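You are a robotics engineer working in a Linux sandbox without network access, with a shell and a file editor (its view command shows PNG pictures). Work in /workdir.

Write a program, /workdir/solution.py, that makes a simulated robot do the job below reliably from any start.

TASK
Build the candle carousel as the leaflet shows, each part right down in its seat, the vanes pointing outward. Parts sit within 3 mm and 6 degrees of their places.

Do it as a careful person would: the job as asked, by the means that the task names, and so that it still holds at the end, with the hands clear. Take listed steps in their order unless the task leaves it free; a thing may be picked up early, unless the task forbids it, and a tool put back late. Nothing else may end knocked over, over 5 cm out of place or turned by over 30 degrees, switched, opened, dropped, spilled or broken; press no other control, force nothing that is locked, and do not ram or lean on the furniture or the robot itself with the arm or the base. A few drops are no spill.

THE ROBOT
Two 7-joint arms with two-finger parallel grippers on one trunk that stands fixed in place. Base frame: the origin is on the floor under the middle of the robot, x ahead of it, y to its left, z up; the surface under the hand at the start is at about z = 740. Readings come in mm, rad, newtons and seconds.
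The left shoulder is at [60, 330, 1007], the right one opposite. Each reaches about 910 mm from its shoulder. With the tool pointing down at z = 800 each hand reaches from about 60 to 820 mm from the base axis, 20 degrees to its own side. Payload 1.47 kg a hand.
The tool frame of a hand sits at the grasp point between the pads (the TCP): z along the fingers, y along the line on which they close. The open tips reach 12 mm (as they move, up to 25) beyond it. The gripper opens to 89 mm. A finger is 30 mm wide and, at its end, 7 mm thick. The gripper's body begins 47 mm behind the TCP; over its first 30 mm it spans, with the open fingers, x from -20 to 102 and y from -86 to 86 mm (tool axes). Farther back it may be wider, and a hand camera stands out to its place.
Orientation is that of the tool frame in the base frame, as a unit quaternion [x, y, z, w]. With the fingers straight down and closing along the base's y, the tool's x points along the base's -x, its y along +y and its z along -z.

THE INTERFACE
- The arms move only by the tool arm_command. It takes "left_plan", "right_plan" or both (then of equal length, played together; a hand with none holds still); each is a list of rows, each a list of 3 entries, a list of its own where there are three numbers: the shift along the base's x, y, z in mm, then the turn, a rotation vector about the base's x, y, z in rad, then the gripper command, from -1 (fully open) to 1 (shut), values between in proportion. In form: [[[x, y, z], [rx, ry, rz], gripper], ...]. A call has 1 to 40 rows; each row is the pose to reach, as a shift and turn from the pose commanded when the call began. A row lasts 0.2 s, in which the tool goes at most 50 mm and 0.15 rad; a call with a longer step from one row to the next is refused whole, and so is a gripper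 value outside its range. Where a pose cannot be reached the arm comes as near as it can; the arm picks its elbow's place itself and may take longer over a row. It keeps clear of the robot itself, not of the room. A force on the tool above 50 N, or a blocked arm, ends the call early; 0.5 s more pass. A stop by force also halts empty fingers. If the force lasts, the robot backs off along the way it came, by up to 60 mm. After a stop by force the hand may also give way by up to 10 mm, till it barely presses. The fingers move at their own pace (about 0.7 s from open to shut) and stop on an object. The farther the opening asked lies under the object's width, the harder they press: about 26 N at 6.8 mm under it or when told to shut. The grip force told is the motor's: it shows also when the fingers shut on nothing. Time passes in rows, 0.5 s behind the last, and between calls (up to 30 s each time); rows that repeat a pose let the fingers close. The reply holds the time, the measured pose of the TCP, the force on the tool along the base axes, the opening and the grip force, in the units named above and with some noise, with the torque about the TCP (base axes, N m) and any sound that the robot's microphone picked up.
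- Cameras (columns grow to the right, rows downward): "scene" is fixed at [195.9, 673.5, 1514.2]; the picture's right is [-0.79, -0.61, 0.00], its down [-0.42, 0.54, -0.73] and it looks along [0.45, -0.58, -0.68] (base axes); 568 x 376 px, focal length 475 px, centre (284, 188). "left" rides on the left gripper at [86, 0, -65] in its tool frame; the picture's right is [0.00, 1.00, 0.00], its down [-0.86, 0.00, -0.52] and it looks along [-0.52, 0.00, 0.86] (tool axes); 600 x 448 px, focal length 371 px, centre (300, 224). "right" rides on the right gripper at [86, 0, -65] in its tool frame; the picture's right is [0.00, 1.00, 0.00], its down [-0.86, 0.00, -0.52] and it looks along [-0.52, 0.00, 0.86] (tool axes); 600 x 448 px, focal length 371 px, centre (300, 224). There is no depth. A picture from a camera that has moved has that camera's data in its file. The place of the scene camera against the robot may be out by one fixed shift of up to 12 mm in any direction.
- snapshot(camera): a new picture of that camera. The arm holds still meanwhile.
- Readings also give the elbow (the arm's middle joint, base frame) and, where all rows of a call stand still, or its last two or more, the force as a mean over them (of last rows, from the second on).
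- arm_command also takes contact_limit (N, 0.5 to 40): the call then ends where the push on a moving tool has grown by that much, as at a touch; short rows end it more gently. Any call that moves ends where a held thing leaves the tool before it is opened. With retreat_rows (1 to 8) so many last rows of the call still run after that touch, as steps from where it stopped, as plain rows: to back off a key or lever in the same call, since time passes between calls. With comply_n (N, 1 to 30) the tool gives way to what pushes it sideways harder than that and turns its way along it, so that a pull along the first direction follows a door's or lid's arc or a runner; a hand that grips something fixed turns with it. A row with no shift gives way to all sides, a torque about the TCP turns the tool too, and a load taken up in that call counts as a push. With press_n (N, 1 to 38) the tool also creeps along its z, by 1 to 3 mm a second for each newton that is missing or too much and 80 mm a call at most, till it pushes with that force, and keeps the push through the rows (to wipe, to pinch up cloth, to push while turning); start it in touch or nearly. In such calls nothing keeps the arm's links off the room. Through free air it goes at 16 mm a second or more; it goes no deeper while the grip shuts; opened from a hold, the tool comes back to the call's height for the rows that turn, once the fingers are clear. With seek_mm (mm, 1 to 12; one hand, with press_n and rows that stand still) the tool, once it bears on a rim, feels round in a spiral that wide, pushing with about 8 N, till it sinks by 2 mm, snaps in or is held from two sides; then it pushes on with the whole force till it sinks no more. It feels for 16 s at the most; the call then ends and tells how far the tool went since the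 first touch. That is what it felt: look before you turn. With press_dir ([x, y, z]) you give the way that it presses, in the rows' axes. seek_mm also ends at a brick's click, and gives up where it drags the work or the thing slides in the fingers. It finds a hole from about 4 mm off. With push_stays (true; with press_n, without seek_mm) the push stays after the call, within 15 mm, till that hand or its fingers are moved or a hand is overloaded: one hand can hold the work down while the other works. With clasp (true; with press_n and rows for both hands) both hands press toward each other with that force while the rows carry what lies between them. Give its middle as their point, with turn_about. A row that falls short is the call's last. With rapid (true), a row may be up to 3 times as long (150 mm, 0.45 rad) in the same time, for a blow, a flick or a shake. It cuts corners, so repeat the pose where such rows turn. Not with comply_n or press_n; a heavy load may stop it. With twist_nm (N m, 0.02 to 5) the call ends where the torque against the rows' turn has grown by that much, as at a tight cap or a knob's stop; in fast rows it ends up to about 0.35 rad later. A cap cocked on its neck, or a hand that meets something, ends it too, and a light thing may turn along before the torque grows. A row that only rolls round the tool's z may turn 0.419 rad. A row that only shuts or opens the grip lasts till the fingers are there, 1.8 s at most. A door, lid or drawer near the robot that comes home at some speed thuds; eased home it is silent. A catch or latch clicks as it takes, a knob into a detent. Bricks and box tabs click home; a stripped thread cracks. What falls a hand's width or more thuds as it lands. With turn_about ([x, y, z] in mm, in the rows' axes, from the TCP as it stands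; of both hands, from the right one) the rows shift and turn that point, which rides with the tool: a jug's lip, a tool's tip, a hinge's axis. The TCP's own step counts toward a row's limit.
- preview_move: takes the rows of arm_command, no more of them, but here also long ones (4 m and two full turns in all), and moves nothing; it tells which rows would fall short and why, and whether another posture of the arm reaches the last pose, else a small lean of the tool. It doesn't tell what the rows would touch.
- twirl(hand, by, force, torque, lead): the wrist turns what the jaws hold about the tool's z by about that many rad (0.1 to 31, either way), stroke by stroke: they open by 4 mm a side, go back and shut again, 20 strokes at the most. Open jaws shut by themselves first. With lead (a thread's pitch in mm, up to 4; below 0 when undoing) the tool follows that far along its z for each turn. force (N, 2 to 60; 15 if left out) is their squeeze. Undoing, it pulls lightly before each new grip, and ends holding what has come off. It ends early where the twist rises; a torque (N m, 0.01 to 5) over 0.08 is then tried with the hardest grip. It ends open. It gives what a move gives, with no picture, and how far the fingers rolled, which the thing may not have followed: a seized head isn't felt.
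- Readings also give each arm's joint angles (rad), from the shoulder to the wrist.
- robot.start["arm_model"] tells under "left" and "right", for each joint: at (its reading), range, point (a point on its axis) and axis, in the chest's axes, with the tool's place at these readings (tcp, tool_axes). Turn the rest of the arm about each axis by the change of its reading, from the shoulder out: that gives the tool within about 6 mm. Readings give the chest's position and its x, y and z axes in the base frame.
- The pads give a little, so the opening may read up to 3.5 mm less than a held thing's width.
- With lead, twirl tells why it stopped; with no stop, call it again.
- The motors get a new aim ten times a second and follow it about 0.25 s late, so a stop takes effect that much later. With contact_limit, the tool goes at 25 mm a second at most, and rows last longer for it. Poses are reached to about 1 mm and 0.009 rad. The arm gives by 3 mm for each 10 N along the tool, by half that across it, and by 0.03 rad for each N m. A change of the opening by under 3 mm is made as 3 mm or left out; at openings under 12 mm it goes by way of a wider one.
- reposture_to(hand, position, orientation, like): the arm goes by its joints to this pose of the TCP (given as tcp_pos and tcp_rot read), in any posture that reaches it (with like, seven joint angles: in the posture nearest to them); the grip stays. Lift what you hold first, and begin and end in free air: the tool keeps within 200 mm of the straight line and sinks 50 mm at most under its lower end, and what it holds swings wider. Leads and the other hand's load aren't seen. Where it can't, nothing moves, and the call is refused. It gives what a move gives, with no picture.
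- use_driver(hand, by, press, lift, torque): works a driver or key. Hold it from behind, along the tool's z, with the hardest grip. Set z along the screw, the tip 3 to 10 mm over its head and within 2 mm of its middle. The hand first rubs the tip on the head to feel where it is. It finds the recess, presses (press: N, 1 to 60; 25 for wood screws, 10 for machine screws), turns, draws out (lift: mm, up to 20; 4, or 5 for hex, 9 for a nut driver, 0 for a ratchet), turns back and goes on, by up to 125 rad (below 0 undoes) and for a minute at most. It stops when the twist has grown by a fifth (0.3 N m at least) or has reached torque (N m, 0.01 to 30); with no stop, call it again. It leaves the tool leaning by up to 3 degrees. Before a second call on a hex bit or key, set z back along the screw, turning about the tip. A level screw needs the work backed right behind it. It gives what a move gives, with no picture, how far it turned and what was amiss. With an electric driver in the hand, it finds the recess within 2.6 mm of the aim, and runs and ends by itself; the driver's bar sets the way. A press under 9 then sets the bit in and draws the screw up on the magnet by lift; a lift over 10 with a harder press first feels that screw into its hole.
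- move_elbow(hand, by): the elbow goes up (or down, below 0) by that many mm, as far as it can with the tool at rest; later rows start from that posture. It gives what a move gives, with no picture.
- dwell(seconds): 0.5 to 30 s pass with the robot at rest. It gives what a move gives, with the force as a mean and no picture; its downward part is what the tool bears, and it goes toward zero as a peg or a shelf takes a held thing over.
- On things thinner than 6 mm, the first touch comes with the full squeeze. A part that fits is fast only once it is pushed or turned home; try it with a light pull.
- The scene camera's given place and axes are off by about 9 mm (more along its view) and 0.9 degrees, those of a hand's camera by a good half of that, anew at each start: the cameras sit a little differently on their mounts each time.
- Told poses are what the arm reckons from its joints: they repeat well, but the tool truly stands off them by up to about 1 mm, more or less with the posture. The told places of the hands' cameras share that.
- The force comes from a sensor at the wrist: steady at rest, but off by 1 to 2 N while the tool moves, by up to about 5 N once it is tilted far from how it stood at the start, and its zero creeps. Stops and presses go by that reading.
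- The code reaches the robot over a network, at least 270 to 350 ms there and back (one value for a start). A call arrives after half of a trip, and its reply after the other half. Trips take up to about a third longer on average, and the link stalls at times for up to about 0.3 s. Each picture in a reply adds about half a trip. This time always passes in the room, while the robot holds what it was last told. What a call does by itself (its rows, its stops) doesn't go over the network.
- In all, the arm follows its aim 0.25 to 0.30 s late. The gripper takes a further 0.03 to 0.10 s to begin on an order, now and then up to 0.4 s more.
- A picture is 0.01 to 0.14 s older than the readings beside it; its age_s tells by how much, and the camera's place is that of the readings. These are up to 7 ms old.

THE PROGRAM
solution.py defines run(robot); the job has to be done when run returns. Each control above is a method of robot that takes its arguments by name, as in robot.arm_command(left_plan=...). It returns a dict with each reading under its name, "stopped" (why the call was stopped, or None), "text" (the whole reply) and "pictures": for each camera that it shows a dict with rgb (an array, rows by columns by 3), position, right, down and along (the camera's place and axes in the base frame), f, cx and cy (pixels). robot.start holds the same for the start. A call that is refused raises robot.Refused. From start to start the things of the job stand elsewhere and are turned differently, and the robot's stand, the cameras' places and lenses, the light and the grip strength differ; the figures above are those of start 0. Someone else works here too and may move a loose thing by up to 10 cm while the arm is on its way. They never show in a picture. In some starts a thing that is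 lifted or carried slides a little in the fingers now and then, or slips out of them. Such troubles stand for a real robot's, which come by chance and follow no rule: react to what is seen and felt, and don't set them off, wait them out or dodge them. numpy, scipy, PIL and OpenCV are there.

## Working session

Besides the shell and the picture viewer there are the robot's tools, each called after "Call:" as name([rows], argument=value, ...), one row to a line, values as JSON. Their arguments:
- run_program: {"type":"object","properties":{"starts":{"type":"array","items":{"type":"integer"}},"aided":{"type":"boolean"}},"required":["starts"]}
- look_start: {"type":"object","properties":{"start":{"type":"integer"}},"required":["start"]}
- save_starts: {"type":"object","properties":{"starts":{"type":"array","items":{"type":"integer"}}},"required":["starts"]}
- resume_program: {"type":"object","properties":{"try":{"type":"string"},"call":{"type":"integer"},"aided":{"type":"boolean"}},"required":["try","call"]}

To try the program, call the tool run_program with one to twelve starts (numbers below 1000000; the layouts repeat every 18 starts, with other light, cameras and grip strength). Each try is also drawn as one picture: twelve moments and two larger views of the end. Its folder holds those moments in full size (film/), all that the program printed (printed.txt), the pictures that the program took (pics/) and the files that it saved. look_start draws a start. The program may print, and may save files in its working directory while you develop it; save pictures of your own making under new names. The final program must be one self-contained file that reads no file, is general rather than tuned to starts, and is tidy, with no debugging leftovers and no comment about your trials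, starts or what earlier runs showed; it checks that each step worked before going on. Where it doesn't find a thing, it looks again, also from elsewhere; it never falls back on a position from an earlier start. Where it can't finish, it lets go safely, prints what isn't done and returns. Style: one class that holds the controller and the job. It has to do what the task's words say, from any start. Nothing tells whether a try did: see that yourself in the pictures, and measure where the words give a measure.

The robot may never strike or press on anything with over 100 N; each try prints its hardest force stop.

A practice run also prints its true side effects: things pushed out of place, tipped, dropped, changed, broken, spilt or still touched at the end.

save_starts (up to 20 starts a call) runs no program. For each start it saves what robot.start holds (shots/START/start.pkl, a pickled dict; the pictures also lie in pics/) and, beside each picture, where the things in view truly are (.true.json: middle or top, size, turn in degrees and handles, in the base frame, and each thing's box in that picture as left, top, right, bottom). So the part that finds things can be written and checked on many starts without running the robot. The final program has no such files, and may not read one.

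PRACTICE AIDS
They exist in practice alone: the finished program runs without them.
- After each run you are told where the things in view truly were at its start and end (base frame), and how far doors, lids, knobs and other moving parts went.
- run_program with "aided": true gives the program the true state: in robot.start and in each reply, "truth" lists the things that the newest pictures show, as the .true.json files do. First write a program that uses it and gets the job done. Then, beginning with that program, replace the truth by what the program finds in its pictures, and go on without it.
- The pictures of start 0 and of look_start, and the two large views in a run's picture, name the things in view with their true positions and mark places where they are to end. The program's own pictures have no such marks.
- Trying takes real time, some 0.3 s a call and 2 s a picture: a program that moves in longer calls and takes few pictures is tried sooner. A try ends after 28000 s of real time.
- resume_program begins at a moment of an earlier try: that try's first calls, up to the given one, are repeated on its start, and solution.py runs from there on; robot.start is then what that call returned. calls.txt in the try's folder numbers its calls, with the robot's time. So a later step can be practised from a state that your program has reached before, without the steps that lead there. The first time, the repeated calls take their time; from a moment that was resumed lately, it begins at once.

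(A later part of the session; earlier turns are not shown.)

```bash
cd /workdir; cat src/e_plan.py
```

```text
# ---------------------------------------------------------------- reach and room

def read_arm(model, chest):
    """An arm's joint axes in the base frame."""
    return SimpleNamespace(
        at=np.array(model["at"]), limits=np.array(model["range"]).T, points=apply(chest, np.array(model["point"])),
        axes=np.array(model["axis"]) @ chest[:3, :3].T / norm(model["axis"], axis=1)[:, None],
        tool=chest @ frame(Rotation.from_matrix(np.transpose(model["tool_axes"])).as_matrix(), model["tcp"]))


def forward(arm, angles):
    """Tool poses, joint axes and joint points for rows of joint angles."""
    pose, axes, points = np.eye(4)[None].repeat(len(angles), 0), [], []
    for axis, point, angle in zip(arm.axes, arm.points, (angles - arm.at).T):
        axes.append(pose[:, :3, :3] @ axis)
        points.append(pose[:, :3, :3] @ point + pose[:, :3, 3])
        rotation = Rotation.from_rotvec(angle[:, None] * axis).as_matrix()
        pose = pose @ frame(rotation, point - rotation @ point)
    return pose @ arm.tool, np.stack(axes, 1), np.stack(points, 1)


def inverse(arm, side, poses, seeds=None):
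    """Joint angles that reach the poses with the elbow up (or near the seeds), and whether they do."""
    if seeds is None:
        out = (poses @ shift(z=-250))[:, :2, 3] - arm.points[0, :2]
        bearing = -side * np.arctan2(out[:, 1], out[:, 0])
        seeds = np.tile([0, 0.3, 0, 1.6, 0, 1.2, 0], (len(poses), 1))
        seeds[:, 0] = bearing
        seeds[:, 1] = (norm(out, axis=1) - 420) / 350
        seeds[:, 3] = 2.0 - seeds[:, 1]
        reached, axes, _ = forward(arm, seeds)
        relative = Rotation.from_matrix(np.swapaxes(reached[:, :3, :3], 1, 2) @ poses[:, :3, :3]).as_quat(canonical=True)
        seeds[:, 6] = 2 * np.arctan2(relative[:, 2], relative[:, 3]) * np.sign(axes[0, 6] @ reached[0, :3, 2])
    low, high = arm.limits[0] + 0.2, arm.limits[1] - 0.2
    low[3] = 0.62
    angles = np.clip(seeds, low, high)
    for _ in range(25):
        reached, axes, points = forward(arm, angles)
        error = gap(reached, poses) / [300, 300, 300, 1, 1, 1]
        if abs(error).max() < 2e-4:
            break
        jac = np.concatenate([np.cross(axes, reached[:, None, :3, 3] - points) / 300, axes], 2)
        free = np.ones_like(angles)
        for _ in range(2):
            j = jac * free[..., None]
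            step = (j @ np.linalg.solve(np.swapaxes(j, 1, 2) @ j + 0.002 * np.eye(6), error[..., None]))[..., 0]
            free = ~((angles >= high) & (step > 0) | (angles <= low) & (step < 0)) * free
        angles = np.clip(angles + step * 0.4 / np.maximum(0.4, abs(step).max(1, keepdims=True)), low, high)
    return angles, norm(error, axis=1) < 0.003


def awkwardness(angles):
    """A cost for a stretched or swivelled elbow, and for a wrist that is straight or near its end."""
    return (9 * np.maximum(0.95 - angles[..., 3], 0) + 5 * np.maximum(abs(angles[..., 6]) - 2.55, 0)
            + 7 * np.maximum(0.35 - abs(angles[..., 5]), 0) + 1.5 * abs(angles[..., 2]) + 0.3 * abs(angles[..., 4]))


@cache
def cloud(kind):
    """Points on the surface of a kind of thing."""
    spacing, found = {"leaflet": 12, "base": 4}.get(kind, 3), []
    for part in SHAPES[kind]:
        for a, b, c in [] if part.flat else part.points[ConvexHull(part.points).simplices]:
            steps = np.linspace(0, 1, int(max(norm(b - a), norm(c - a), norm(c - b)) / spacing * 1.5) + 2)
            u, v = (grid.reshape(-1, 1) for grid in np.meshgrid(steps, steps))
            found.append(a + u * (b - a) + u * v * (c - b))
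    points = np.vstack(found)
    cells = np.round(points / spacing).astype(int)
    outermost = np.argsort(-norm(points - points.mean(0), axis=1))
    return points[outermost[np.unique(cells[outermost], axis=0, return_index=True)[1]]]


def clouds(things):
    return np.vstack([np.zeros((0, 3))] + [apply(located(item), cloud(item.kind)) for item in things])


def hand_boxes(opening, narrowest):
    """The gripper as boxes in the tool frame, mirrored in y: low corner, high corner and the margin to keep."""
    end, half = tip(opening), opening / 2
    return np.array([
        (-15.7, narrowest / 2, end - 38, 15.7, half + 7, tip(narrowest), 0.5),
        (-7.5, half, end - 38, 7.5, half + 14, end - 10, 1.5), (-15, half, -47, 15, half + 20, end - 30, 3),
        (-15, half, -47, 15, half + 28, end - 38, 3), (-15, half, -77, 15, half + 43, end - 55, 4),
        (-21, 0, -77, 21, 51, -47, 5), (-30, 0, -105, 30, 51, -77, 6), (-42, 0, -250, 42, 51, -105, 6),
        (-62, 0, -125, -30, 22, -76, 6), (72, 0, -105, 114, 14, -56, 8), (35, 0, -128, 80, 10, -88, 8)])


def room(poses, boxes, points, floor=-np.inf):
    """For each pose, how far the boxes stay from the points and over the floor, beyond their margins (25 at most)."""
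    low, high, margin = boxes[:, :3], boxes[:, 3:6], boxes[:, 6]
    corners = np.array([block((a[0], b[0]), (-b[1], b[1]), (a[2], b[2])) for a, b in zip(low, high)])
    heights = (corners @ poses[:, None, 2, :3, None])[..., 0].min(-1) + poses[:, None, 2, 3]
    result = np.minimum((heights - margin).min(1) - floor, 25)
    points = points[points[:, 2] > heights.min() - 35]
    for k in np.flatnonzero(result > -1):
        local = apply(inv(poses[k]), points[points[:, 2] > heights[k].min() - 35])
        local[:, 1] = abs(local[:, 1])
        local = local[((local > low.min(0) - 35) & (local < high.max(0) + 35)).all(1), None]
        if len(local):
            apart = np.maximum(low - local, local - high)
            distance = norm(np.maximum(apart, 0), axis=2) + np.minimum(apart.max(2), 0)
            result[k] = min(result[k], (distance - margin).min())
    return result


@cache
def part_boxes(kind):
    bounds = [(part.points.min(0), part.points.max(0), abs(part.points[:, 1]).max()) for part in SHAPES[kind] if not part.flat]
    return np.array([(low[0], 0, low[2], high[0], half, high[2], 2) for low, high, half in bounds])


def link_room(arm, angles, points):
    """For each posture, how far the forearm and the wrist stay from the points."""
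    poses, _, joints = forward(arm, angles)
    result = np.full(len(angles), 25.0)
    for k, (elbow, wrist, knuckle) in enumerate(zip(joints[:, 3], joints[:, 5], (poses @ shift(z=-247))[:, :3, 3])):
        near = points[points[:, 2] > min(elbow[2], wrist[2], knuckle[2]) - 95]
        for start, end in ((elbow, wrist), (wrist, knuckle)) if len(near) else ():
            share = np.clip((near - start) @ (end - start) / norm(end - start) ** 2, 0, 1)[:, None]
            result[k] = min(result[k], norm(near - start - share * (end - start), axis=1).min() - 68)
    return result


def spaced(poses, length, angle):
    """Indices into a dense path such that each step is at most that long and turns at most that far."""
    steps = gap(poses[:-1], poses[1:])
    along = np.r_[0, np.cumsum(np.maximum(norm(steps[:, :3], axis=1) / length, norm(steps[:, 3:], axis=1) / angle))]
    return np.searchsorted(along, np.linspace(0, along[-1], int(along[-1]) + 2)[1:] - 1e-9)


# ---------------------------------------------------------------- grasps and seats

def gripping(width, play, places, spins, zone=None):
    """How a kind of part is gripped: its width there, the fingers' play before they shut, where along its x and how low
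    they may reach, the turns about its z after which it fits alike, and the stretch of its length to hold if it lies."""
    return SimpleNamespace(width=width, play=play, places=places, spins=spins, zone=zone)


ROUND = tuple(range(0, 360, 15))
GRIPS = {
    "turntable": gripping(18, 12, [(0, 13)], ROUND),
    "tree": gripping(22.6, 8, [(0, 13.5)], ROUND, (14, 23)),
    "pillar": gripping(18, 10, [(0, 106)], ROUND, (85, 132)),
    "beam": gripping(24, 8, [(0, 2.5), (30, 2.5), (-30, 2.5)], (0, 180)),
    "spindle": gripping(15.8, 10, [(0, 126.5)], ROUND, (127, 141)),
    "candle": gripping(13.5, 10, [(0, 38)], ROUND, (28, 60)),
    "hub": gripping(54.6, 10, [(0, 2.5)], ROUND),
    "vane": gripping(10, 5, [(16.5, 2), (12, 2), (12, 4)], (0,), (6, 30)),
}
# The leaflet's steps: the kind of part, what it sits on, how high over its seat it meets a rim, and its seats.
STEPS = [
    ("turntable", "base", (8,), [shift(z=24.2)]),
    ("tree", "turntable", (9,), [shift(*at, 1) for at in TREE_HOLES]),
    ("pillar", "base", (13,), [shift(*at, 9) for at in PILLAR_HOLES]),
    ("beam", "base", (13,), [shift(z=142)]),
    ("spindle", "beam", (123, 23.2), [shift(z=-109)]),
    ("candle", "base", (15.5,), [shift(*at, 24.5) for at in CUPS]),
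    ("hub", "spindle", (23,), [shift(z=141)]),
    ("vane", "hub", (11.7,), [shift(*VANE_HOLES[k], 16) @ turn("z", 60 * k) for k in (0, 3, 1, 4, 2, 5)]),
]
# How far the seated parts that carry others may be off, in mm and degrees.
PLAY = {"turntable": ((0.25, 0.25, 0), (0, 0, 4)), "beam": ((0.3, 0.3, 0), (0, 0, 0.2)), "hub": ((0.4, 0.4, 0.1), (1.5, 1.5, 5))}
# Where a part is tried round a hole, in mm: first along the camera's line of sight, where pictures tell least.
FEELING = [(0, 0), (1, 0), (-1, 0), (0, 1), (0, -1), (2, 0.5), (-2, -0.5), (-1.6, 1.3), (1.6, -1.3), (3.2, 0), (-3.2, 0),
           (0.5, 2.1), (-0.5, -2.1)]
# Where a hand stops to look the table over, as x, y, yaw and pitch on its own side.
STATIONS = [
    [(600, 130, 10, 0), (600, 400, 40, 0), (640, 420, 180, 31), (430, 420, 180, 31), (450, 150, 170, 31), (640, 150, 170, 31)],
    [(400, 280, 180, 20), (540, 540, 190, 31), (690, 290, 180, 40), (550, 280, 180, 31), (600, 20, 150, 35)]]
HOVER, LIFT, RETREAT = 80, 50, 70
TALLEST = TABLE + 205


def grasp(cost, pose, width, play, spins, fit_for_seat=True):
    """A tool pose in a part's frame. The spins are turns about the part's z that give grasps as good."""
    return SimpleNamespace(cost=cost, pose=pose, width=width, play=play, spins=spins, fit_for_seat=fit_for_seat)


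@cache
def square_grasps(kind):
    """Grasps from a part's top with the pads flat on it, cheapest first. A pitch above zero raises the camera."""
    grip, found = GRIPS[kind], []
    flips = (0, 180) if kind == "vane" else (0,)
    for (k, (x, low)), flip, pitch in product(enumerate(grip.places), flips, (0, 8, -8, 16, -16, 25, -25, 35, 45, 55)):
        aside = np.clip(pitch / 3, -9, 9) * (grip.spins == ROUND)
        lift = (15.7 - abs(aside)) * abs(np.sin(np.radians(pitch)))
        pose = shift(x, 0, low + lift) @ turn("z", flip) @ DOWN @ turn("y", pitch) @ shift(aside, 0, -tip(grip.width))
        if room(pose[None], hand_boxes(grip.width + 3, grip.width + 3), cloud(kind))[0] > -0.3:
            found.append(grasp(abs(pitch) / 12 + (pitch < 0) * 0.3 + 0.8 * k + flip / 70, pose, grip.width, grip.play, grip.spins))
    return sorted(found, key=lambda option: option.cost)


def straddling_grasps(item):
    """Grasps across a lying part that stop just short of what it lies on. A vane is so held by its stem's corners."""
    grip, vane, found = GRIPS[item.kind], item.kind == "vane", []
    axis, width = item.pose[:3, 0 if vane else 2], 15 if vane else grip.width
    across = np.cross((0, 0, 1), axis) / norm(axis[:2])
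    zone = apply(item.pose @ shift(z=5.75 * vane), np.zeros((1, 3))) + np.outer(np.arange(*grip.zone), axis)
    floor, boxes = clouds([item])[:, 2].min(), hand_boxes(width + 8, width)
    anchors, leans = (zone[0] + np.outer((8, 12, 16), axis), (0, 15, -15, 28, -28)) if vane else (zone[[4, -5, -1]], (0,))
    for anchor, lean, flip, pitch in product(anchors, leans, (0, 180), (0, 15, -15, 25, -25, 35, -35, 45)):
        pose = frame(np.c_[axis, across, np.cross(axis, across)], anchor) @ turn("x", lean) @ turn("z", flip) @ DOWN
        pose = pose @ turn("y", pitch) @ shift(z=-tip(width) - 20)
        pose = pose @ shift(z=min((room(pose[None], boxes[:1], zone[:0], floor + 0.8)[0]) / -pose[2, 2], 26))
        local = apply(inv(pose), zone)
        contact = np.sum((abs(local[:, 0]) < 14) & (local[:, 2] < tip(width) - 1.5))
        if contact >= 5 and room(pose[None], hand_boxes(width + 3, width + 3), clouds([item]), floor)[0] > -0.3:
            cost = abs(pitch) / 25 + abs(lean) / 12 + max(14 - contact, 0) / 4
            found.append(grasp(cost, inv(item.pose) @ pose, width, 8, (0,), not vane))
    return sorted(found, key=lambda option: option.cost)


def grasps(item):
    """All grasps that come at a loose part from above."""
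    lying = GRIPS[item.kind].zone and item.pose[2, 2] < 0.9
    return square_grasps(item.kind) * bool(item.pose[2, 2] > 0.6) + (straddling_grasps(item) if lying else [])


def hover_height(seat):
    return seat.rims[0] + (20 if seat.kind == "spindle" else 40)


def upright(pose):
    """The pose turned to stand upright, with its heading kept."""
    return shift(*pose[:3, 3]) @ turn("z", np.degrees(np.arctan2(pose[1, 0], pose[0, 0])))
```

```bash
cd /workdir; sed -n 1,380p src/f_job.py
```

```text
# ---------------------------------------------------------------- the job

class CarouselBuilder:
    """Moves the arms, keeps track of the things on the table and builds the carousel."""

    def __init__(self, robot):
        self.robot, self.readings = robot, robot.start
        chest = frame(np.transpose(robot.start["chest axes"]), robot.start["chest position"])
        self.hands = [self.make_hand(name, chest) for name in SIDE]
        self.things, self.table, self.base, self.last_seen = [], None, None, None
        self.floor, self.drawn_in = TALLEST, False
        self.seats = [SimpleNamespace(kind=kind, on=on, rims=rims, pose=pose, part=None)
                      for kind, on, rims, poses in STEPS for pose in poses]

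    def make_hand(self, name, chest):
        hand = thing("hand", None, pieces=[])
        hand.name, hand.side, hand.arm = name, SIDE[name], read_arm(self.robot.start["arm_model"][name], chest)
        hand.camera, hand.white = thing("camera", MOUNT, hand, []), None
        hand.grip, hand.parked, hand.way_out, hand.load, hand.plan = -1.0, False, None, None, None
        self.read(hand)
        hand.aim = hand.pose
        return hand

    def note(self, *words):
        pass

    # ------------------------------------------------------------ moving

    def read(self, hand):
        position, orientation, angles, hand.opening = (
            self.readings[f"{hand.name}_{key}"] for key in ("tcp_pos", "tcp_rot", "joint angles", "opening"))
        hand.pose, hand.angles = frame(Rotation.from_quat(orientation).as_matrix(), position), np.array(angles)

    def check_load(self, hand):
        if hand.load and hand.opening < min(hand.plan.grasp.width, GRIPS[hand.load.kind].width) - 4.5:
            item, hand.load = hand.load, None
            self.lose(item)
            raise RuntimeError(f"the {item.kind} slipped out of the fingers")

    def follow(self, hand, poses, **options):
        """Takes the tool through the poses, one a row. Returns whether it was stopped on the way."""
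        batch = 40 if options else 20
        for first in range(0, len(poses), batch):
            rows = np.array(poses[first:first + batch])
            plan = [[step[:3].tolist(), step[3:].tolist(), hand.grip] for step in gap(hand.aim, rows)]
            self.readings = self.robot.arm_command(**{hand.name + "_plan": plan}, **options)
            self.read(hand)
            lag, stopped = gap(rows[-1], hand.pose), self.readings["stopped"]
            astray = stopped or norm(lag[:3]) > 5 or norm(lag[3:]) > 0.03
            hand.aim = hand.pose if astray else between(rows[-1], hand.pose, 0.25)
            if astray and "as was asked" not in str(stopped):
                self.note("astray", hand.name, lag, stopped or self.readings["text"][-250:])
            self.check_load(hand)
            if astray:
                return True
        return False

    def line(self, hand, goal, step=30.0, **options):
        way = gap(hand.aim, goal)
        count = int(max(norm(way[:3]) / step, norm(way[3:]) / 0.1)) + 1
        return self.follow(hand, [between(hand.aim, goal, (k + 1) / count) for k in range(count)], **options)

    def set_grip(self, hand, opening):
        hand.grip = float(np.clip(1 - opening / 44.5, -1, 1))
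        self.follow(hand, [hand.aim])

    def back_out(self, hand):
        """Leaves a tight spot the way that was planned for it."""
        goal, hand.way_out = hand.way_out, None
        if goal is not None:
            self.line(hand, goal, 10)

    def obstacles(self, *ignored):
        ignored += tuple(hand.load for hand in self.hands)
        return clouds([item for item in self.things if not any(item is other for other in ignored)])

    def clearance(self, hand, angles, boxes, points):
        """The room that the arm, the gripper and its load have in each posture."""
        poses = forward(hand.arm, angles)[0]
        result = np.minimum(room(poses, boxes, points, self.floor), link_room(hand.arm, angles, points))
        if hand.load:
            result = np.minimum(result, room(poses @ hand.load.pose, part_boxes(hand.load.kind), points, self.floor))
        return result

    def routes(self, hand, goal):
        """Paths in joint angles from here to a goal: straight, or lifted and drawn in at either end."""
        lifts = ((0, 0), (50, 0), (110, 20), (110, 90), (180, 60), (200, 150), (280, 220))
        ends = []
        for pose, angles in ((hand.pose, hand.angles), (forward(hand.arm, goal[None])[0][0], goal)):
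            inward = hand.arm.points[0, :2] - pose[:2, 3]
            poses = np.array([shift(*inward / norm(inward) * pull, up) @ pose for up, pull in lifts[1:]])
            raised, reached = inverse(hand.arm, hand.side, poses, np.tile(angles, (len(poses), 1)))
            ends.append([(0, angles)] + [(sum(lift), q) for lift, q, ok in zip(lifts[1:], raised, reached) if ok])
        for (_, first), (_, second) in sorted(product(*ends), key=lambda pair: pair[0][0] + pair[1][0]):
            corners = [hand.angles, first, second, goal]
            yield np.vstack([np.linspace(a, b, int(abs(b - a).max() / 0.004) + 2) for a, b in zip(corners, corners[1:])])

    def route(self, hand, angles, opening):
        """Tool poses along the shortest path to a posture that keeps clear of all known things."""
        boxes, points = hand_boxes(max(hand.opening, opening), min(hand.opening, opening)), self.obstacles()
        at_ends = self.clearance(hand, np.array([hand.angles, angles]), boxes, points)
        most, best = -9, None
        for path in self.routes(hand, angles):
            poses = forward(hand.arm, path)[0]
            checks = spaced(poses, 14, 0.1)
            away = norm(poses[checks, None, :3, 3] - poses[[0, -1], :3, 3], axis=2)
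            needed = np.minimum((at_ends - 1 + away / 8).min(1), 15)
            spare = (self.clearance(hand, path[checks], boxes, points) - needed).min()
            if spare > most:
                most, best = spare, poses
            if spare >= 0:
                break
        if best is None:
            raise RuntimeError("there is no clear way for the arm")
        return list(best[spaced(best, 42, 0.125)])

    def go(self, hand, goal, angles=None, opening=None):
        """Goes to a pose through free air, and changes to the planned posture if the arm ends in another."""
        if angles is None:
            angles = inverse(hand.arm, hand.side, goal[None])[0][0]
        poses = self.route(hand, angles, opening or hand.opening)[:-1] + [goal]
        if opening:
            hand.grip = float(np.clip(1 - opening / 44.5, -1, 1))
        hand.parked = False
        if self.follow(hand, poses):
            if self.readings["stopped"]:
                raise RuntimeError("the arm was stopped on its way")
            self.follow(hand, self.route(hand, angles, hand.opening)[:-1] + [goal])
        elbows = forward(hand.arm, np.array([hand.angles, angles]))[2][:, 3]
        miss = norm(gap(goal, hand.pose)[:3])
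        if miss < 60 and (miss > 3 or norm(elbows[0] - elbows[1]) > 60 or abs(hand.angles - angles).max() > 0.9):
            self.note("reposture", hand.name, miss, norm(elbows[0] - elbows[1]), hand.angles - angles)
            with suppress(self.robot.Refused):
                self.readings = self.robot.reposture_to(hand=hand.name, position=goal[:3, 3].tolist(), like=angles.tolist(),
                                                        orientation=Rotation.from_matrix(goal[:3, :3]).as_quat().tolist())
                self.read(hand)
                hand.aim = between(goal, hand.pose, 0.5)
                self.check_load(hand)
        if norm(gap(goal, hand.pose)[:3]) > 8:
            raise RuntimeError("the arm fell short of its goal")

    def park(self, hand):
        if not hand.parked:
            self.go(hand, shift(340, 460 * hand.side, 1090) @ turn("z", 100 * hand.side) @ DOWN)
            hand.parked = True

    def travel(self, hand, goal, angles=None, opening=None):
        """Goes to a pose with the other arm out of the way."""
        for other in self.hands:
            if other is not hand:
                self.park(other)
        self.go(hand, goal, angles, opening)

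    def assess(self, hand, ways, boxes, points, slack=0.0):
        """Costs of ways (each a row of tool poses), infinite where one is out of reach or blocked; and their first postures."""
        wrists = (ways @ shift(z=-247))[..., :3, 3]
        shoulders = np.array([other.arm.points[0, :2] for other in self.hands])
        usable = ((hand.side * ways[..., 1, 3] > -240) & (wrists[..., 0] > 175) & (wrists[..., 2] > TABLE + 70)
                  & (norm(wrists[..., None, :2] - shoulders, axis=-1).min(-1) > 195)).all(1)
        angles = np.zeros(ways.shape[:2] + (7,))
        if usable.any():
            solved, reached = inverse(hand.arm, hand.side, ways[usable].reshape(-1, 4, 4))
            angles[usable] = solved.reshape(-1, ways.shape[1], 7)
            usable[usable] = reached.reshape(-1, ways.shape[1]).all(1)
        usable &= np.ptp(angles, axis=1).max(1) < 1.0
        costs = np.where(usable, awkwardness(angles).max(1), np.inf)
        for k in np.flatnonzero(usable):
            free = room(ways[k], boxes, points).min() if room(ways[k], boxes, points[:0], self.floor).min() > -slack else -np.inf
            free = min(free, link_room(hand.arm, angles[k], points).min()) if free > -slack else free
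            costs[k] += max(8 - free, 0) ** 2 / 16 if free > -slack else np.inf
        return costs, angles[:, 0]

    # ------------------------------------------------------------ looking

    def snap(self, hand):
        picture = self.robot.snapshot(camera=hand.name)["pictures"][hand.name]
        rgb = picture["rgb"].astype(np.float32)
        if hand.white is None:
            hand.white = np.median(rgb[(rgb.min(2) > 70) & (np.ptp(rgb, axis=2) < 0.17 * rgb.max(2))], 0)
        axes = Rotation.from_matrix(np.c_[picture["right"], picture["down"], picture["along"]]).as_matrix()
        return SimpleNamespace(hand=hand, tool=frame(axes @ MOUNT[:3, :3].T, hand.pose[:3, 3]), layers={},
                               image=cv2.GaussianBlur(rgb, (0, 0), 0.6) * (TABLE_GREY / hand.white),
                               fingers=thing("fingers", np.eye(4), hand, fingers(hand.opening)))

    def view_from(self, hand, poses, opening=None):
        """Takes a picture from the best of some tool poses. Returns a list, which is empty if none of them will do."""
        points = self.obstacles()
        costs, angles = self.assess(hand, poses[:, None], hand_boxes(max(hand.opening, opening or 0) + 20, 0), points)
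        if hand.load:
            costs[room(poses @ hand.load.pose, part_boxes(hand.load.kind), points, self.floor) < 15] = np.inf
        best = np.argmin(costs + 0.5 * norm(angles - hand.angles, axis=1))
        if np.isinf(costs[best]):
            return []
        self.travel(hand, poses[best], angles[best], opening)
        return [self.snap(hand)]

    def look_at(self, hand, point, distance, spins, opening=None, pitches=(-15, 0, 20, 40)):
        back = shift(*-distance * np.array([-0.42, 0, 0.91]) - MOUNT[:3, 3])
        poses = [shift(*point) @ turn("z", spin) @ DOWN @ turn("y", pitch) @ back for spin in spins for pitch in pitches]
        return self.view_from(hand, np.array(poses), opening)

    def look_around(self, hand, point, distance, openings=(None,) * 3, **options):
        """Pictures of a point from three sides."""
        bearing = np.degrees(np.arctan2(*(point - hand.arm.points[0])[1::-1]))
        return [view for spin, opening in zip((260, 150, 50), openings) for view in self.look_at(
            hand, point, distance, bearing + hand.side * spin + np.array([-25, 0, 25]), opening, **options)]

    def sweep(self, hand, stations):
        return [view for x, y, yaw, pitch in stations for view in self.view_from(hand, np.array(
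            [shift(x - back, y * hand.side, 1065) @ turn("z", yaw * hand.side) @ DOWN @ turn("y", pitch) for back in (0, 30)]), 89)]

    def survey(self):
        """Looks the table over, measures how the cameras sit on the hands and finds all things."""
        views = []
        for stations in STATIONS:
            for hand in self.hands:
                own = self.sweep(hand, stations)
                fit(own, [freedom(hand.camera, 8, 1)], ["fingers"], [], (40, 20, 8))
                views += own
            self.table = table_top(views)
            found = guesses(views, "base", shift(), 90, {}, self.table)
            if found:
                break
        else:
            raise RuntimeError("the base wasn't found")
        self.base = thing("base", found[0][1])
        for hand in self.hands[::-1]:
            views += self.look_around(hand, self.base.pose[:3, 3] + (0, 0, 22), 320, (12, 34, 18))
        self.calibrate(views, (14, 8, 4))
        self.things = discover(views, {"base": 1}, [], self.table)
        if not self.things:
            raise RuntimeError("the base wasn't found")
        self.base = self.things[0]
        self.complete(views)
        self.calibrate(views, (4, 2, 2))
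        if self.missing(PARTS | FIXTURES):
            self.complete(views + [view for hand in self.hands for view in self.sweep(hand, STATIONS[1])])
        self.floor = TABLE

    def calibrate(self, views, widths):
        free = [freedom(hand.camera, 8, 1) for hand in self.hands] + [freedom(self.base, (10, 10, 0), (0, 0, 5))]
        traces = fit(views, free, ["fingers", self.base], self.things, widths)
        self.note("calibration", support(traces, self.base), [gap(MOUNT, hand.camera.pose) for hand in self.hands])

    def missing(self, counts):
        lacking = {kind: count - sum(item.kind == kind for item in self.things) for kind, count in counts.items()}
        return {kind: count for kind, count in lacking.items() if count > 0}

    def complete(self, views):
        for counts in (PARTS, FIXTURES):
            self.things += discover(views, self.missing(counts), self.things, self.table)
        self.note("missing", self.missing(PARTS | FIXTURES))

    def lose(self, item):
        self.things = [other for other in self.things if other is not item]
        self.last_seen = np.r_[centre(item)[:2], TABLE + 10]

    def search(self):
        """Looks for the parts whose places aren't known: first where one was last seen, then all over the table."""
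        views = []
        for stations in (None, *STATIONS):
            if stations:
                views += [view for hand in self.hands for view in self.sweep(hand, stations)]
            elif self.last_seen is not None:
                views += self.look_around(self.hands[int(self.last_seen[1] < 0)], self.last_seen, 340, (89,) * 3)
            if views:
                self.things += discover(views, self.missing(PARTS), self.things, self.table, fallen=True)
            self.note("SEARCH", self.missing(PARTS), self.things[-1].kind, gap(np.eye(4), located(self.things[-1])))
            if not self.missing(PARTS):
                break
        self.last_seen = None

    def loose(self, kind):
        return [item for item in self.things if item.kind == kind and item.parent is None]

    def assembly(self):
        return [item for item in self.things if lineage(item)[-1] is self.base]

    def measure_assembly(self, views, widths=(8, 4, 2)):
        """Fits the base and what is built on it to the pictures. Returns whether it was found there."""
        built, free = self.assembly(), [freedom(self.base, (2, 2, 0), (0, 0, 1))]
        for seat in self.seats:
            if seat.part and seat.kind in PLAY:
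                seat.part.pose = frame(upright(seat.part.pose)[:3, :3], seat.pose[:3, 3])
                free.append(freedom(seat.part, *PLAY[seat.kind]))
        shares = np.array([support(traces, item) for traces in [fit(views, free, built, self.things, widths)] for item in built])
        self.note("assembly", shares[:, 0] @ shares[:, 1] / max(shares[:, 1].sum(), 1), int(shares[:, 1].sum()),
                  *[gap(f.pivot @ f.rest, f.item.pose) for f in free if f.item.kind in ("base", "hub")])
        return shares[:, 0] @ shares[:, 1] >= 0.5 * shares[:, 1].sum()

    def find_base_again(self, hand):
        """Looks for the base from high up after it has been moved."""
        self.note("BASE LOST")
        self.back_out(hand)
        lowest = min(hand.pose[2, 3] - 25, *clouds([hand.load] if hand.load else [])[:, 2])
        self.line(hand, shift(z=max(TALLEST + 10 - lowest, 0)) @ hand.aim, 15)
        self.floor = TALLEST
        try:
            views = self.look_around(hand, self.base.pose[:3, 3] + (0, 0, 22), 450)
        finally:
            self.floor = TABLE
        built = self.assembly()
        others = [item for item in self.things if item.parent is None and item is not self.base]
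        for item in discover(views, {"base": 1}, others, self.table) if views else []:
            self.base.pose = upright(item.pose) @ turn("z", 180 * (item.pose[:3, 0] @ built[0].pose[:3, 0] < 0))
        if not views or not self.measure_assembly(views, (14, 7, 3, 2)):
            raise RuntimeError("the base wasn't found again")

    def measure_load(self, hand, views, keep=False):
        """Fits the held part to the pictures, both as it was held and as if it had slid. Returns whether it has slid."""
        item = hand.load
        start, axis, fits = item.pose, item.pose[:3, 2], []
        pivot = shift(z=tip(hand.opening) - 10) @ turn("y", np.degrees(np.arctan2(-axis[0], -axis[2])))
        spin = 3 if item.kind in ("turntable", "hub") else 0.3
        for shifts, swing, widths in (((0.4, 0.3, 0.05), 1, (8, 4, 2)), ((2, 0.3, 2), 2.5, (16, 8, 4, 2))):
            item.pose = start
            traces = fit(views, [freedom(item, shifts, (0.3, swing, spin), pivot)], [item], self.things, widths)
            fits.append((support(traces, item)[0], item.pose))
        self.note("load", item.kind, *[x for share, pose in fits for x in (share, gap(inv(pivot) @ start, inv(pivot) @ pose))])
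        slid = fits[1][0] > fits[0][0] + 0.1
        share, pose = fits[int(slid)]
        item.pose = start if keep else pose
        if share < 0.4:
            raise RuntimeError(f"the {item.kind} lies askew in the fingers")
        return slid

    def show_load(self, hand):
        """Measures the held part against the bare table, where its far end shows clearly."""
        end = (inv(hand.camera.pose) @ hand.load.pose)[:3, 3]
        pixels = project(end) + np.vstack([circle(12, 6), circle(30, 12)])
        others, poses = [item for item in self.things if item is not hand.load], []
        for x, y, z in product(range(-180, 181, 45), range(-225, 226, 45), (0, 60)):
            view = SimpleNamespace(hand=hand, tool=shift(x, y, z) @ hand.aim)
            eye, aim = apply(located(hand.camera, view), np.array([0 * end, end]))
            behind = eye + (aim - eye) * (eye[2] - TABLE) / max(eye[2] - aim[2], 1)
            if on_table(self.table + (0, 0, 40), behind) and not first_hits(view, others, pixels)[2].any():
                poses.append(view.tool)
        for view in self.view_from(hand, np.array(poses)) if poses else []:
            self.measure_load(hand, [view])

    def measure_seated(self, seat, views):
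        """How well a part shows in its seat, in how many points, and the pose in which it fits the pictures best."""
        item = seat.part
        start = item.pose
        free = freedom(item, (0.4, 0.4, 3), (3, 3, 2) if seat.kind in ("vane", "hub") else (1, 1, 1))
        share, length = support(fit(views, [free], [item], self.things, (10, 5, 2)), item)
        measured, item.pose = item.pose, start
        self.note("SEATED", seat.kind, share, length, gap(start, measured))
        return share, length, measured

    # ------------------------------------------------------------ planning

    def carrier(self, seat):
        return next(item for item in self.assembly() if item.kind == seat.on)

    def seat_pose(self, seat):
        return located(self.carrier(seat)) @ seat.pose

    def assess_visits(self, hand, goals, option, *ignored):
        """Costs of going to each goal along the fingers, to take a part there or leave it, and of lifting from there."""
        ways = np.stack([goals @ shift(z=-back) for back in (HOVER, 50, 25, 0)] + [shift(z=LIFT) @ goals], 1)
        return self.assess(hand, ways, hand_boxes(option.width + option.play, option.width), self.obstacles(*ignored))

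    def assess_seat(self, hand, seat, held, *ignored, slack=0.0):
        """Costs of putting a part into a seat in each of its spins, with the tool at this pose in the part's frame."""
        grip = GRIPS[seat.kind]
        goals = np.array([self.seat_pose(seat) @ turn("z", spin) @ held for spin in grip.spins])
        ways = np.stack([shift(z=hover_height(seat) * share) @ goals for share in (1, 0.6, 0.3, 0)]
                        + [goals @ shift(z=-back) for back in (30, RETREAT)], 1)
        return self.assess(hand, ways, hand_boxes(grip.width + 6, grip.width), self.obstacles(*ignored), slack)

    def cheapest(self, item, options, onward):
        """The cheapest hand and grasp for a part, given a function that tells the costs of where it may go then."""
        best = SimpleNamespace(cost=np.inf)
        for option, hand in product(options, self.hands):
            cost = option.cost + (hand.side * centre(item)[1] < 0) + item.failures.get((hand.name, round(option.cost)), 0)
            if cost < best.cost - 0.3 and norm(centre(item)[:2] - hand.arm.points[0, :2]) < 900:
                poses = np.array([turn("z", spin) @ option.pose for spin in option.spins])
```

```bash
cd /workdir; sed -n 380,720p src/f_job.py
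```

```text
                poses = np.array([turn("z", spin) @ option.pose for spin in option.spins])
                picks, starts = self.assess_visits(hand, item.pose @ poses, option, item)
                if cost + picks.min() < best.cost:
                    places, ends = onward(hand, option)
                    totals = cost + picks[:, None] + places + 0.12 * (
                        norm(starts[:, None] - ends, axis=2) + norm(starts - hand.angles, axis=1)[:, None])
                    k, end = np.unravel_index(totals.argmin(), totals.shape)
                    if totals[k, end] < best.cost:
                        best = SimpleNamespace(cost=totals[k, end], hand=hand, item=item, grasp=option, held=poses[k],
                                               angles=starts[k], end=end, origin=item.pose)
        return best

    def plan_seating(self, items, seats, enough=12):
        """A plan to put one of the parts into one of the seats: the first that is cheap enough, or else the cheapest."""
        best = SimpleNamespace(cost=np.inf)
        for seat, item in product(seats, items):
            options = [option for option in grasps(item) if option.fit_for_seat]
            plan = self.cheapest(item, options, lambda hand, option: self.assess_seat(hand, seat, option.pose, item))
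            plan.seat = seat
            best = min(best, plan, key=lambda other: other.cost)
            if best.cost < enough:
                break
        return best

    def free_places(self, item, rest):
        """Poses in which a part could rest on the table with room round it, those near the base first."""
        points, level = self.obstacles(item)[::5, :2], shift(*-apply(rest, middle(item.kind)[None])[0, :2], TABLE) @ rest
        spots = [np.array(spot, float) for spot in product(range(400, 701, 30), range(-540, 541, 30))]
        spots = [spot for spot in spots if on_table(self.table + (0, 0, 90), spot)]
        clear = np.array([min(norm(points - spot, axis=1).min() - np.ptp(cloud(item.kind), axis=0).max() / 2, 50) for spot in spots])
        chosen = []
        for k in np.argsort(norm(np.array(spots) - (500, self.base.pose[1, 3]), axis=1) - 8 * clear):
            if clear[k] > 10 and len(chosen) < 4 and all(norm(spots[k] - spot) > 90 for spot in chosen):
                chosen.append(spots[k])
        return [[shift(*spot) @ turn("z", yaw) @ level for yaw in range(0, 360, 45)] for spot in chosen]

    def plan_relay(self, item, seats):
        """A plan to move a part that can't go straight into a seat to a place from which it can."""
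        options, start = grasps(item), item.pose
        for targets in self.free_places(item, shift(*-start[:2, 3], -TABLE) @ start):
            onward = []
            for item.pose in targets:
                onward.append(self.plan_seating([item], seats[:1]).cost)
            item.pose = start

            def put_down(hand, option):
                costs, angles = self.assess_visits(hand, np.array(targets) @ option.pose, option, item)
                return costs + onward, angles
            plan = self.cheapest(item, options, put_down) if min(onward) < 16 else None
            if plan and plan.cost < np.inf:
                plan.target = targets[plan.end]
                return plan
        return None

    # ------------------------------------------------------------ handling

    def refit(self, item, views, widths):
        """Fits a loose part to the pictures. Returns whether the last of them shows it."""
        lying = item.kind == "vane" or item.pose[2, 2] < 0.95
        free = freedom(item, (4, 4, 0.3 * lying), (2.5 * lying, 2.5 * lying, 5))
        fit(views, [free], [item], self.things, widths)
        fitted = item.pose
        share, length = support(fit(views[-1:], [freedom(item, 0.7, 0.7)], [item], self.things, (5, 2)), item)
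        self.note("refit", item.kind, round(share, 2), length, gap(free.pivot @ free.rest, fitted), gap(fitted, item.pose)[:3])
        item.pose = fitted
        if share < 0.45 and length > 15:
            self.lose(item)
            raise RuntimeError(f"the {item.kind} has been moved")

    def pick(self, plan):
        hand, item, option = plan.hand, plan.item, plan.grasp
        hand.plan = plan
        self.travel(hand, item.pose @ plan.held @ shift(z=-HOVER), plan.angles, option.width + option.play)
        views = [self.snap(hand)]
        self.refit(item, views, (14, 7, 3, 2))
        hand.way_out = hand.aim
        for back, step in ((22, 12), (0, 4)):
            if self.line(hand, item.pose @ plan.held @ shift(z=-back), step, contact_limit=4):
                raise RuntimeError(f"the fingers met something beside the {item.kind}")
            views.append(self.snap(hand))
            self.refit(item, views, (7, 3, 2))
        standing = inv(hand.pose) @ item.pose
        self.set_grip(hand, 0)
        self.note("gripped", item.kind, hand.opening, gap(inv(plan.held), standing))
        if not min(option.width, GRIPS[item.kind].width) - 3.5 < hand.opening < option.width + 2:
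            self.set_grip(hand, option.width + option.play)
            raise RuntimeError(f"the grip on the {item.kind} isn't right")
        # The pads centre the part and turn it flat to them; within their plane it stays as it stood.
        pads = shift(z=tip(option.width) - 8)
        offset = gap(np.eye(4), inv(pads) @ standing @ plan.held @ pads) * (1, 0, 1, 0, 1, 0)
        plan.origin = item.pose
        item.pose, item.parent, hand.load = pads @ screw(offset) @ inv(plan.held @ pads), hand, item
        hand.way_out = shift(z=LIFT) @ hand.aim
        self.back_out(hand)

    def release(self, hand, pose, parent=None, play=6):
        item, hand.load = hand.load, None
        item.pose, item.parent = pose, parent
        self.set_grip(hand, max(hand.opening, hand.plan.grasp.width) + play)
        hand.way_out = hand.aim @ shift(z=-RETREAT)

    def set_down(self, hand, targets):
        """Leaves the held part at the best of some poses."""
        goals = np.array(targets) @ inv(hand.load.pose)
        costs, angles = self.assess_visits(hand, goals, hand.plan.grasp)
        k = costs.argmin() if costs.min() < np.inf else 0
        self.travel(hand, shift(z=LIFT) @ goals[k], inverse(hand.arm, hand.side, shift(z=LIFT) @ goals[k:k + 1], angles[k:k + 1]
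                                                             if costs[k] < np.inf else None)[0][0])
        hand.way_out = hand.aim
        if not self.line(hand, shift(z=12) @ goals[k], 5, contact_limit=3):
            self.line(hand, shift(z=-2) @ goals[k], 1.5, contact_limit=2.5)
        self.release(hand, targets[k])
        self.back_out(hand)

    def over(self, hand, seat, height, aside=shift()):
        """The tool pose that holds the part so high over its seat."""
        return self.seat_pose(seat) @ aside @ shift(z=height) @ hand.plan.spin @ inv(hand.load.pose)

    def offset(self, hand, seat):
        """Where the held part is, seen from its seat."""
        return (inv(self.seat_pose(seat)) @ located(hand.load))[:3, 3]

    def hover(self, hand, seat):
        """Brings the held part over its seat and measures both. Returns the picture."""
        for _ in range(3):
            costs, angles = self.assess_seat(hand, seat, inv(hand.load.pose), slack=2)
            k = np.argmin(costs + 0.12 * norm(angles - hand.angles, axis=1))
            if np.isinf(costs[k]):
                raise RuntimeError(f"the {seat.kind}'s seat can't be reached")
            hand.plan.spin = turn("z", GRIPS[seat.kind].spins[k])
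            self.travel(hand, self.over(hand, seat, hover_height(seat)), angles[k])
            if seat.kind == "spindle":
                self.show_load(hand)
                self.travel(hand, self.over(hand, seat, hover_height(seat)), angles[k])
            views = [self.snap(hand)]
            slid = self.measure_load(hand, views, keep=seat.kind == "spindle")
            if not self.measure_assembly(views, (14, 7, 3, 2)):
                self.find_base_again(hand)
            elif not (slid and seat.kind == "spindle"):
                return views
        raise RuntimeError(f"the {seat.kind} and its seat can't be measured")

    def enter(self, hand, seat, rim):
        """Feels for the hole at one of a seat's rims. Returns the offset from the seat's axis at which the part went in."""
        sight = (inv(self.seat_pose(seat)) @ located(hand.camera))[:3, 3] - self.offset(hand, seat)
        along = sight[:2] / norm(sight[:2])
        lean = 0 if rim == seat.rims[0] else 1 / (seat.rims[0] - rim)
        for k, (ahead, across) in enumerate(FEELING):
            x, y = ahead * along + across * along[::-1] * (-1, 1)
            aside = screw(np.array([x, y, rim, lean * y, -lean * x, 0])) @ shift(z=-rim)
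            self.line(hand, self.over(hand, seat, rim + 3, aside), 2, **({} if k else {"contact_limit": 4}))
            above = self.offset(hand, seat)
            self.line(hand, self.over(hand, seat, rim - 6, aside), 1, contact_limit=6)
            height = self.offset(hand, seat)[2] - rim
            self.note("try", seat.kind, (ahead, across), above - (x, y, rim + 3), self.offset(hand, seat) - (x, y, rim))
            if height < -4:
                return aside
            if height > 0.8:
                # The part hangs lower than it seemed, which means farther along the line of sight.
                hand.load.pose = hand.load.pose @ shift(*-hand.plan.spin[:3, :3].T @ sight * height / sight[2])
            self.line(hand, shift(z=3 - min(height, 0)) @ hand.aim, 3)
        return None

    def insert(self, hand, seat, views):
        """Lowers the held part through the rims of its seat. Returns whether it has gone down to the bottom."""
        spindle, aside = seat.kind == "spindle", shift()
        hand.way_out = hand.aim
        for rim in seat.rims:
            first = rim == seat.rims[0]
            self.line(hand, self.over(hand, seat, rim + (6 if first else 18), aside), 5, contact_limit=6)
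            views = views[:1] + [self.snap(hand)]
            if self.measure_load(hand, views[1:], keep=spindle and first) and spindle and first:
                return False
            if not self.measure_assembly(views[1:] + views[:1]):
                return False
            aside = self.enter(hand, seat, rim)
            if aside is None:
                return False
        for limit in (6, 10, 14):
            self.line(hand, self.over(hand, seat, -4, aside), 1.2, contact_limit=limit)
            self.note("DOWN", seat.kind, self.offset(hand, seat))
            if self.offset(hand, seat)[2] < 1.5:
                break
        found = self.measure_assembly([self.snap(hand)])
        offset = self.offset(hand, seat)
        return found and norm(offset[:2]) < 5 and offset[2] < min(seat.rims[-1] - 3, 8)

    def place(self, hand, seat):
        """Puts the held part into a seat and checks that it sits right down in it."""
        for _ in range(3):
            if self.insert(hand, seat, self.hover(hand, seat)):
                break
            self.note("AGAIN", seat.kind)
            self.back_out(hand)
            self.show_load(hand)
        else:
            raise RuntimeError(f"the {seat.kind} doesn't go into its seat")
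        seat.part = hand.load
        self.release(hand, seat.pose @ hand.plan.spin, self.carrier(seat))
        views = [self.snap(hand)]
        self.back_out(hand)
        views.append(self.snap(hand))
        self.measure_assembly(views)
        self.check_seat(seat, views)

    def check_seat(self, seat, views):
        """Counts a part as loose again if the pictures show it standing proud of its seat, or as lost if it's gone."""
        share, length, measured = self.measure_seated(seat, views)
        gone, proud = share < 0.25, measured[2, 3] - seat.pose[2, 3] > 2.8 and share > 0.5
        if length > 30 and (gone or proud) and not any(item.parent is seat.part for item in self.things):
            item, seat.part = seat.part, None
            item.pose, item.parent = located(item.parent) @ measured, None
            if gone:
                self.lose(item)
            raise RuntimeError(f"a {seat.kind} isn't right down in its seat")

    def draw_base_in(self, towards):
        """Slides the base a little nearer to a shoulder, by an empty candle cup. Returns whether there was room for it."""
        built = self.assembly()
        others = self.obstacles(*built)
        others = others[others[:, 2] < TABLE + 50, :2] - self.base.pose[:2, 3]
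        moves = sorted(np.vstack([circle(44, 24), circle(30, 24)]), key=lambda move: norm(self.base.pose[:2, 3] + move - towards))
        moves = [move for move in moves if move[0] < -20 and norm(others - move, axis=1).min() > 121]
        cups = [self.seat_pose(seat) for seat in self.seats if seat.kind == "candle" and not seat.part]
        if not moves or not cups:
            return False
        move, option = shift(*moves[0]), grasp(0, None, 21, 9, ROUND)
        cup = max(cups, key=lambda pose: pose[:2, 3] @ moves[0])
        goals = np.array([cup @ shift(z=-33) @ turn("z", spin) @ other.pose for other in square_grasps("candle")[:7] for spin in ROUND])
        choices = []
        for hand in self.hands:
            costs, angles = self.assess_visits(hand, goals, option)
            costs += self.assess_visits(hand, move @ goals, option, *built)[0]
            choices.append((costs.min(), hand, goals[costs.argmin()], angles[costs.argmin()]))
        cost, hand, goal, angles = min(choices, key=lambda choice: choice[0])
        if np.isinf(cost):
            return False
        self.note("DRAG", hand.name, cost, moves[0])
        held = inv(self.base.pose) @ goal
        self.travel(hand, goal @ shift(z=-HOVER), angles, 30)
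        if not self.measure_assembly([self.snap(hand)], (14, 7, 3, 2)):
            self.find_base_again(hand)
            return True
        hand.way_out = hand.aim
        if self.line(hand, self.base.pose @ held, 5, contact_limit=4):
            raise RuntimeError("the fingers met something beside the cup")
        self.set_grip(hand, 0)
        before, self.drawn_in = hand.pose[:2, 3], True
        self.line(hand, move @ hand.aim, 3, contact_limit=15)
        self.base.pose = shift(*hand.pose[:2, 3] - before) @ self.base.pose
        self.set_grip(hand, 30)
        hand.way_out = hand.aim @ shift(z=-HOVER)
        self.back_out(hand)
        if not self.measure_assembly([self.snap(hand)], (24, 12, 6, 3, 2)):
            self.find_base_again(hand)
        return True

    # ------------------------------------------------------------ building

    def put_in(self, kind):
        """Gets one more part of this kind into its seat, or at least prepares the way for that."""
        if not self.loose(kind) or self.last_seen is not None:
            self.search()
        items = sorted(self.loose(kind), key=lambda item: centre(item)[0] - 20 * centre(item)[2])
        if not items:
            raise RuntimeError(f"a {kind} can't be found")
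        seats = [seat for seat in self.seats if seat.kind == kind and not seat.part]
        if kind != "vane":
            seats = [max(seats, key=lambda seat: self.seat_pose(seat)[0, 3])]
        plan = self.plan_seating(items, seats)
        shoulder = self.hands[int(centre(items[0])[1] < 0)].arm.points[0, :2]
        if kind == "candle" and plan.cost > 6 and not self.drawn_in and self.base.pose[0, 3] > 580 and self.draw_base_in(shoulder):
            return
        if plan.cost < np.inf:
            self.note("PLAN", kind, plan.hand.name, round(plan.cost, 1), "pitch", round(np.degrees(np.arcsin(plan.held[2, 0]))))
            self.carry_out(plan, lambda: self.place(plan.hand, plan.seat))
            return
        for item in items:
            relay = self.plan_relay(item, seats)
            if relay:
                self.note("RELAY", kind, relay.hand.name, round(relay.cost, 1), relay.target[:3, 3])
                self.carry_out(relay, lambda: self.set_down(relay.hand, [relay.target]))
                return
        if self.base.pose[0, 3] < 560 or not self.draw_base_in(shoulder):
            raise RuntimeError(f"no {kind} can be reached and put in")

    def carry_out(self, plan, put):
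        """Picks a part and puts it somewhere. A hand and grasp that fail count as dearer from then on."""
        key, failures = (plan.hand.name, round(plan.grasp.cost)), plan.item.failures
        failures[key] = failures.get(key, 0) + 2
        self.pick(plan)
        put()
        del failures[key]

    def let_go(self):
        """Leaves tight spots and puts down what a hand holds: where it came from, or on a free place."""
        for hand in self.hands:
            self.back_out(hand)
            if hand.load:
                self.set_down(hand, [hand.plan.origin])

    def inspect(self):
        """Looks at the finished carousel from several sides and checks every seat."""
        point = self.base.pose[:3, 3] + (0, 0, 100)
        views = [view for hand in self.hands[::-1] for view in self.look_around(hand, point, 340, (89,) * 3, pitches=(-30, -15, 0))]
        self.measure_assembly(views)
        for seat in self.seats[::-1]:
            self.check_seat(seat, views)

    def build(self):
        """Works through the leaflet's steps, and has another go where something goes wrong."""
        setbacks = {}
        while True:
            kind = next((seat.kind for seat in self.seats if not seat.part), None)
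            filled = sum(seat.part is not None for seat in self.seats)
            setbacks[filled] = setbacks.get(filled, -1) + 1
            if setbacks[filled] > 7:
                return
            try:
                self.let_go()
                if kind is None:
                    return self.inspect()
                self.put_in(kind)
            except (RuntimeError, self.robot.Refused) as trouble:
                self.note("TROUBLE", trouble)
                print("Setback:", trouble)

    def run(self):
        for step in (self.survey, self.build, self.let_go, *(partial(self.park, hand) for hand in self.hands)):
            try:
                if self.base or step != self.build:
                    step()
            except (RuntimeError, self.robot.Refused) as trouble:
                self.note("TROUBLE", trouble)
                print("Stopped:", trouble)
        undone = [seat.kind for seat in self.seats if not seat.part]
        print("Not in their seats: " + ", ".join(undone) if undone else "The carousel is built.")


def run(robot):
    CarouselBuilder(robot).run()
```

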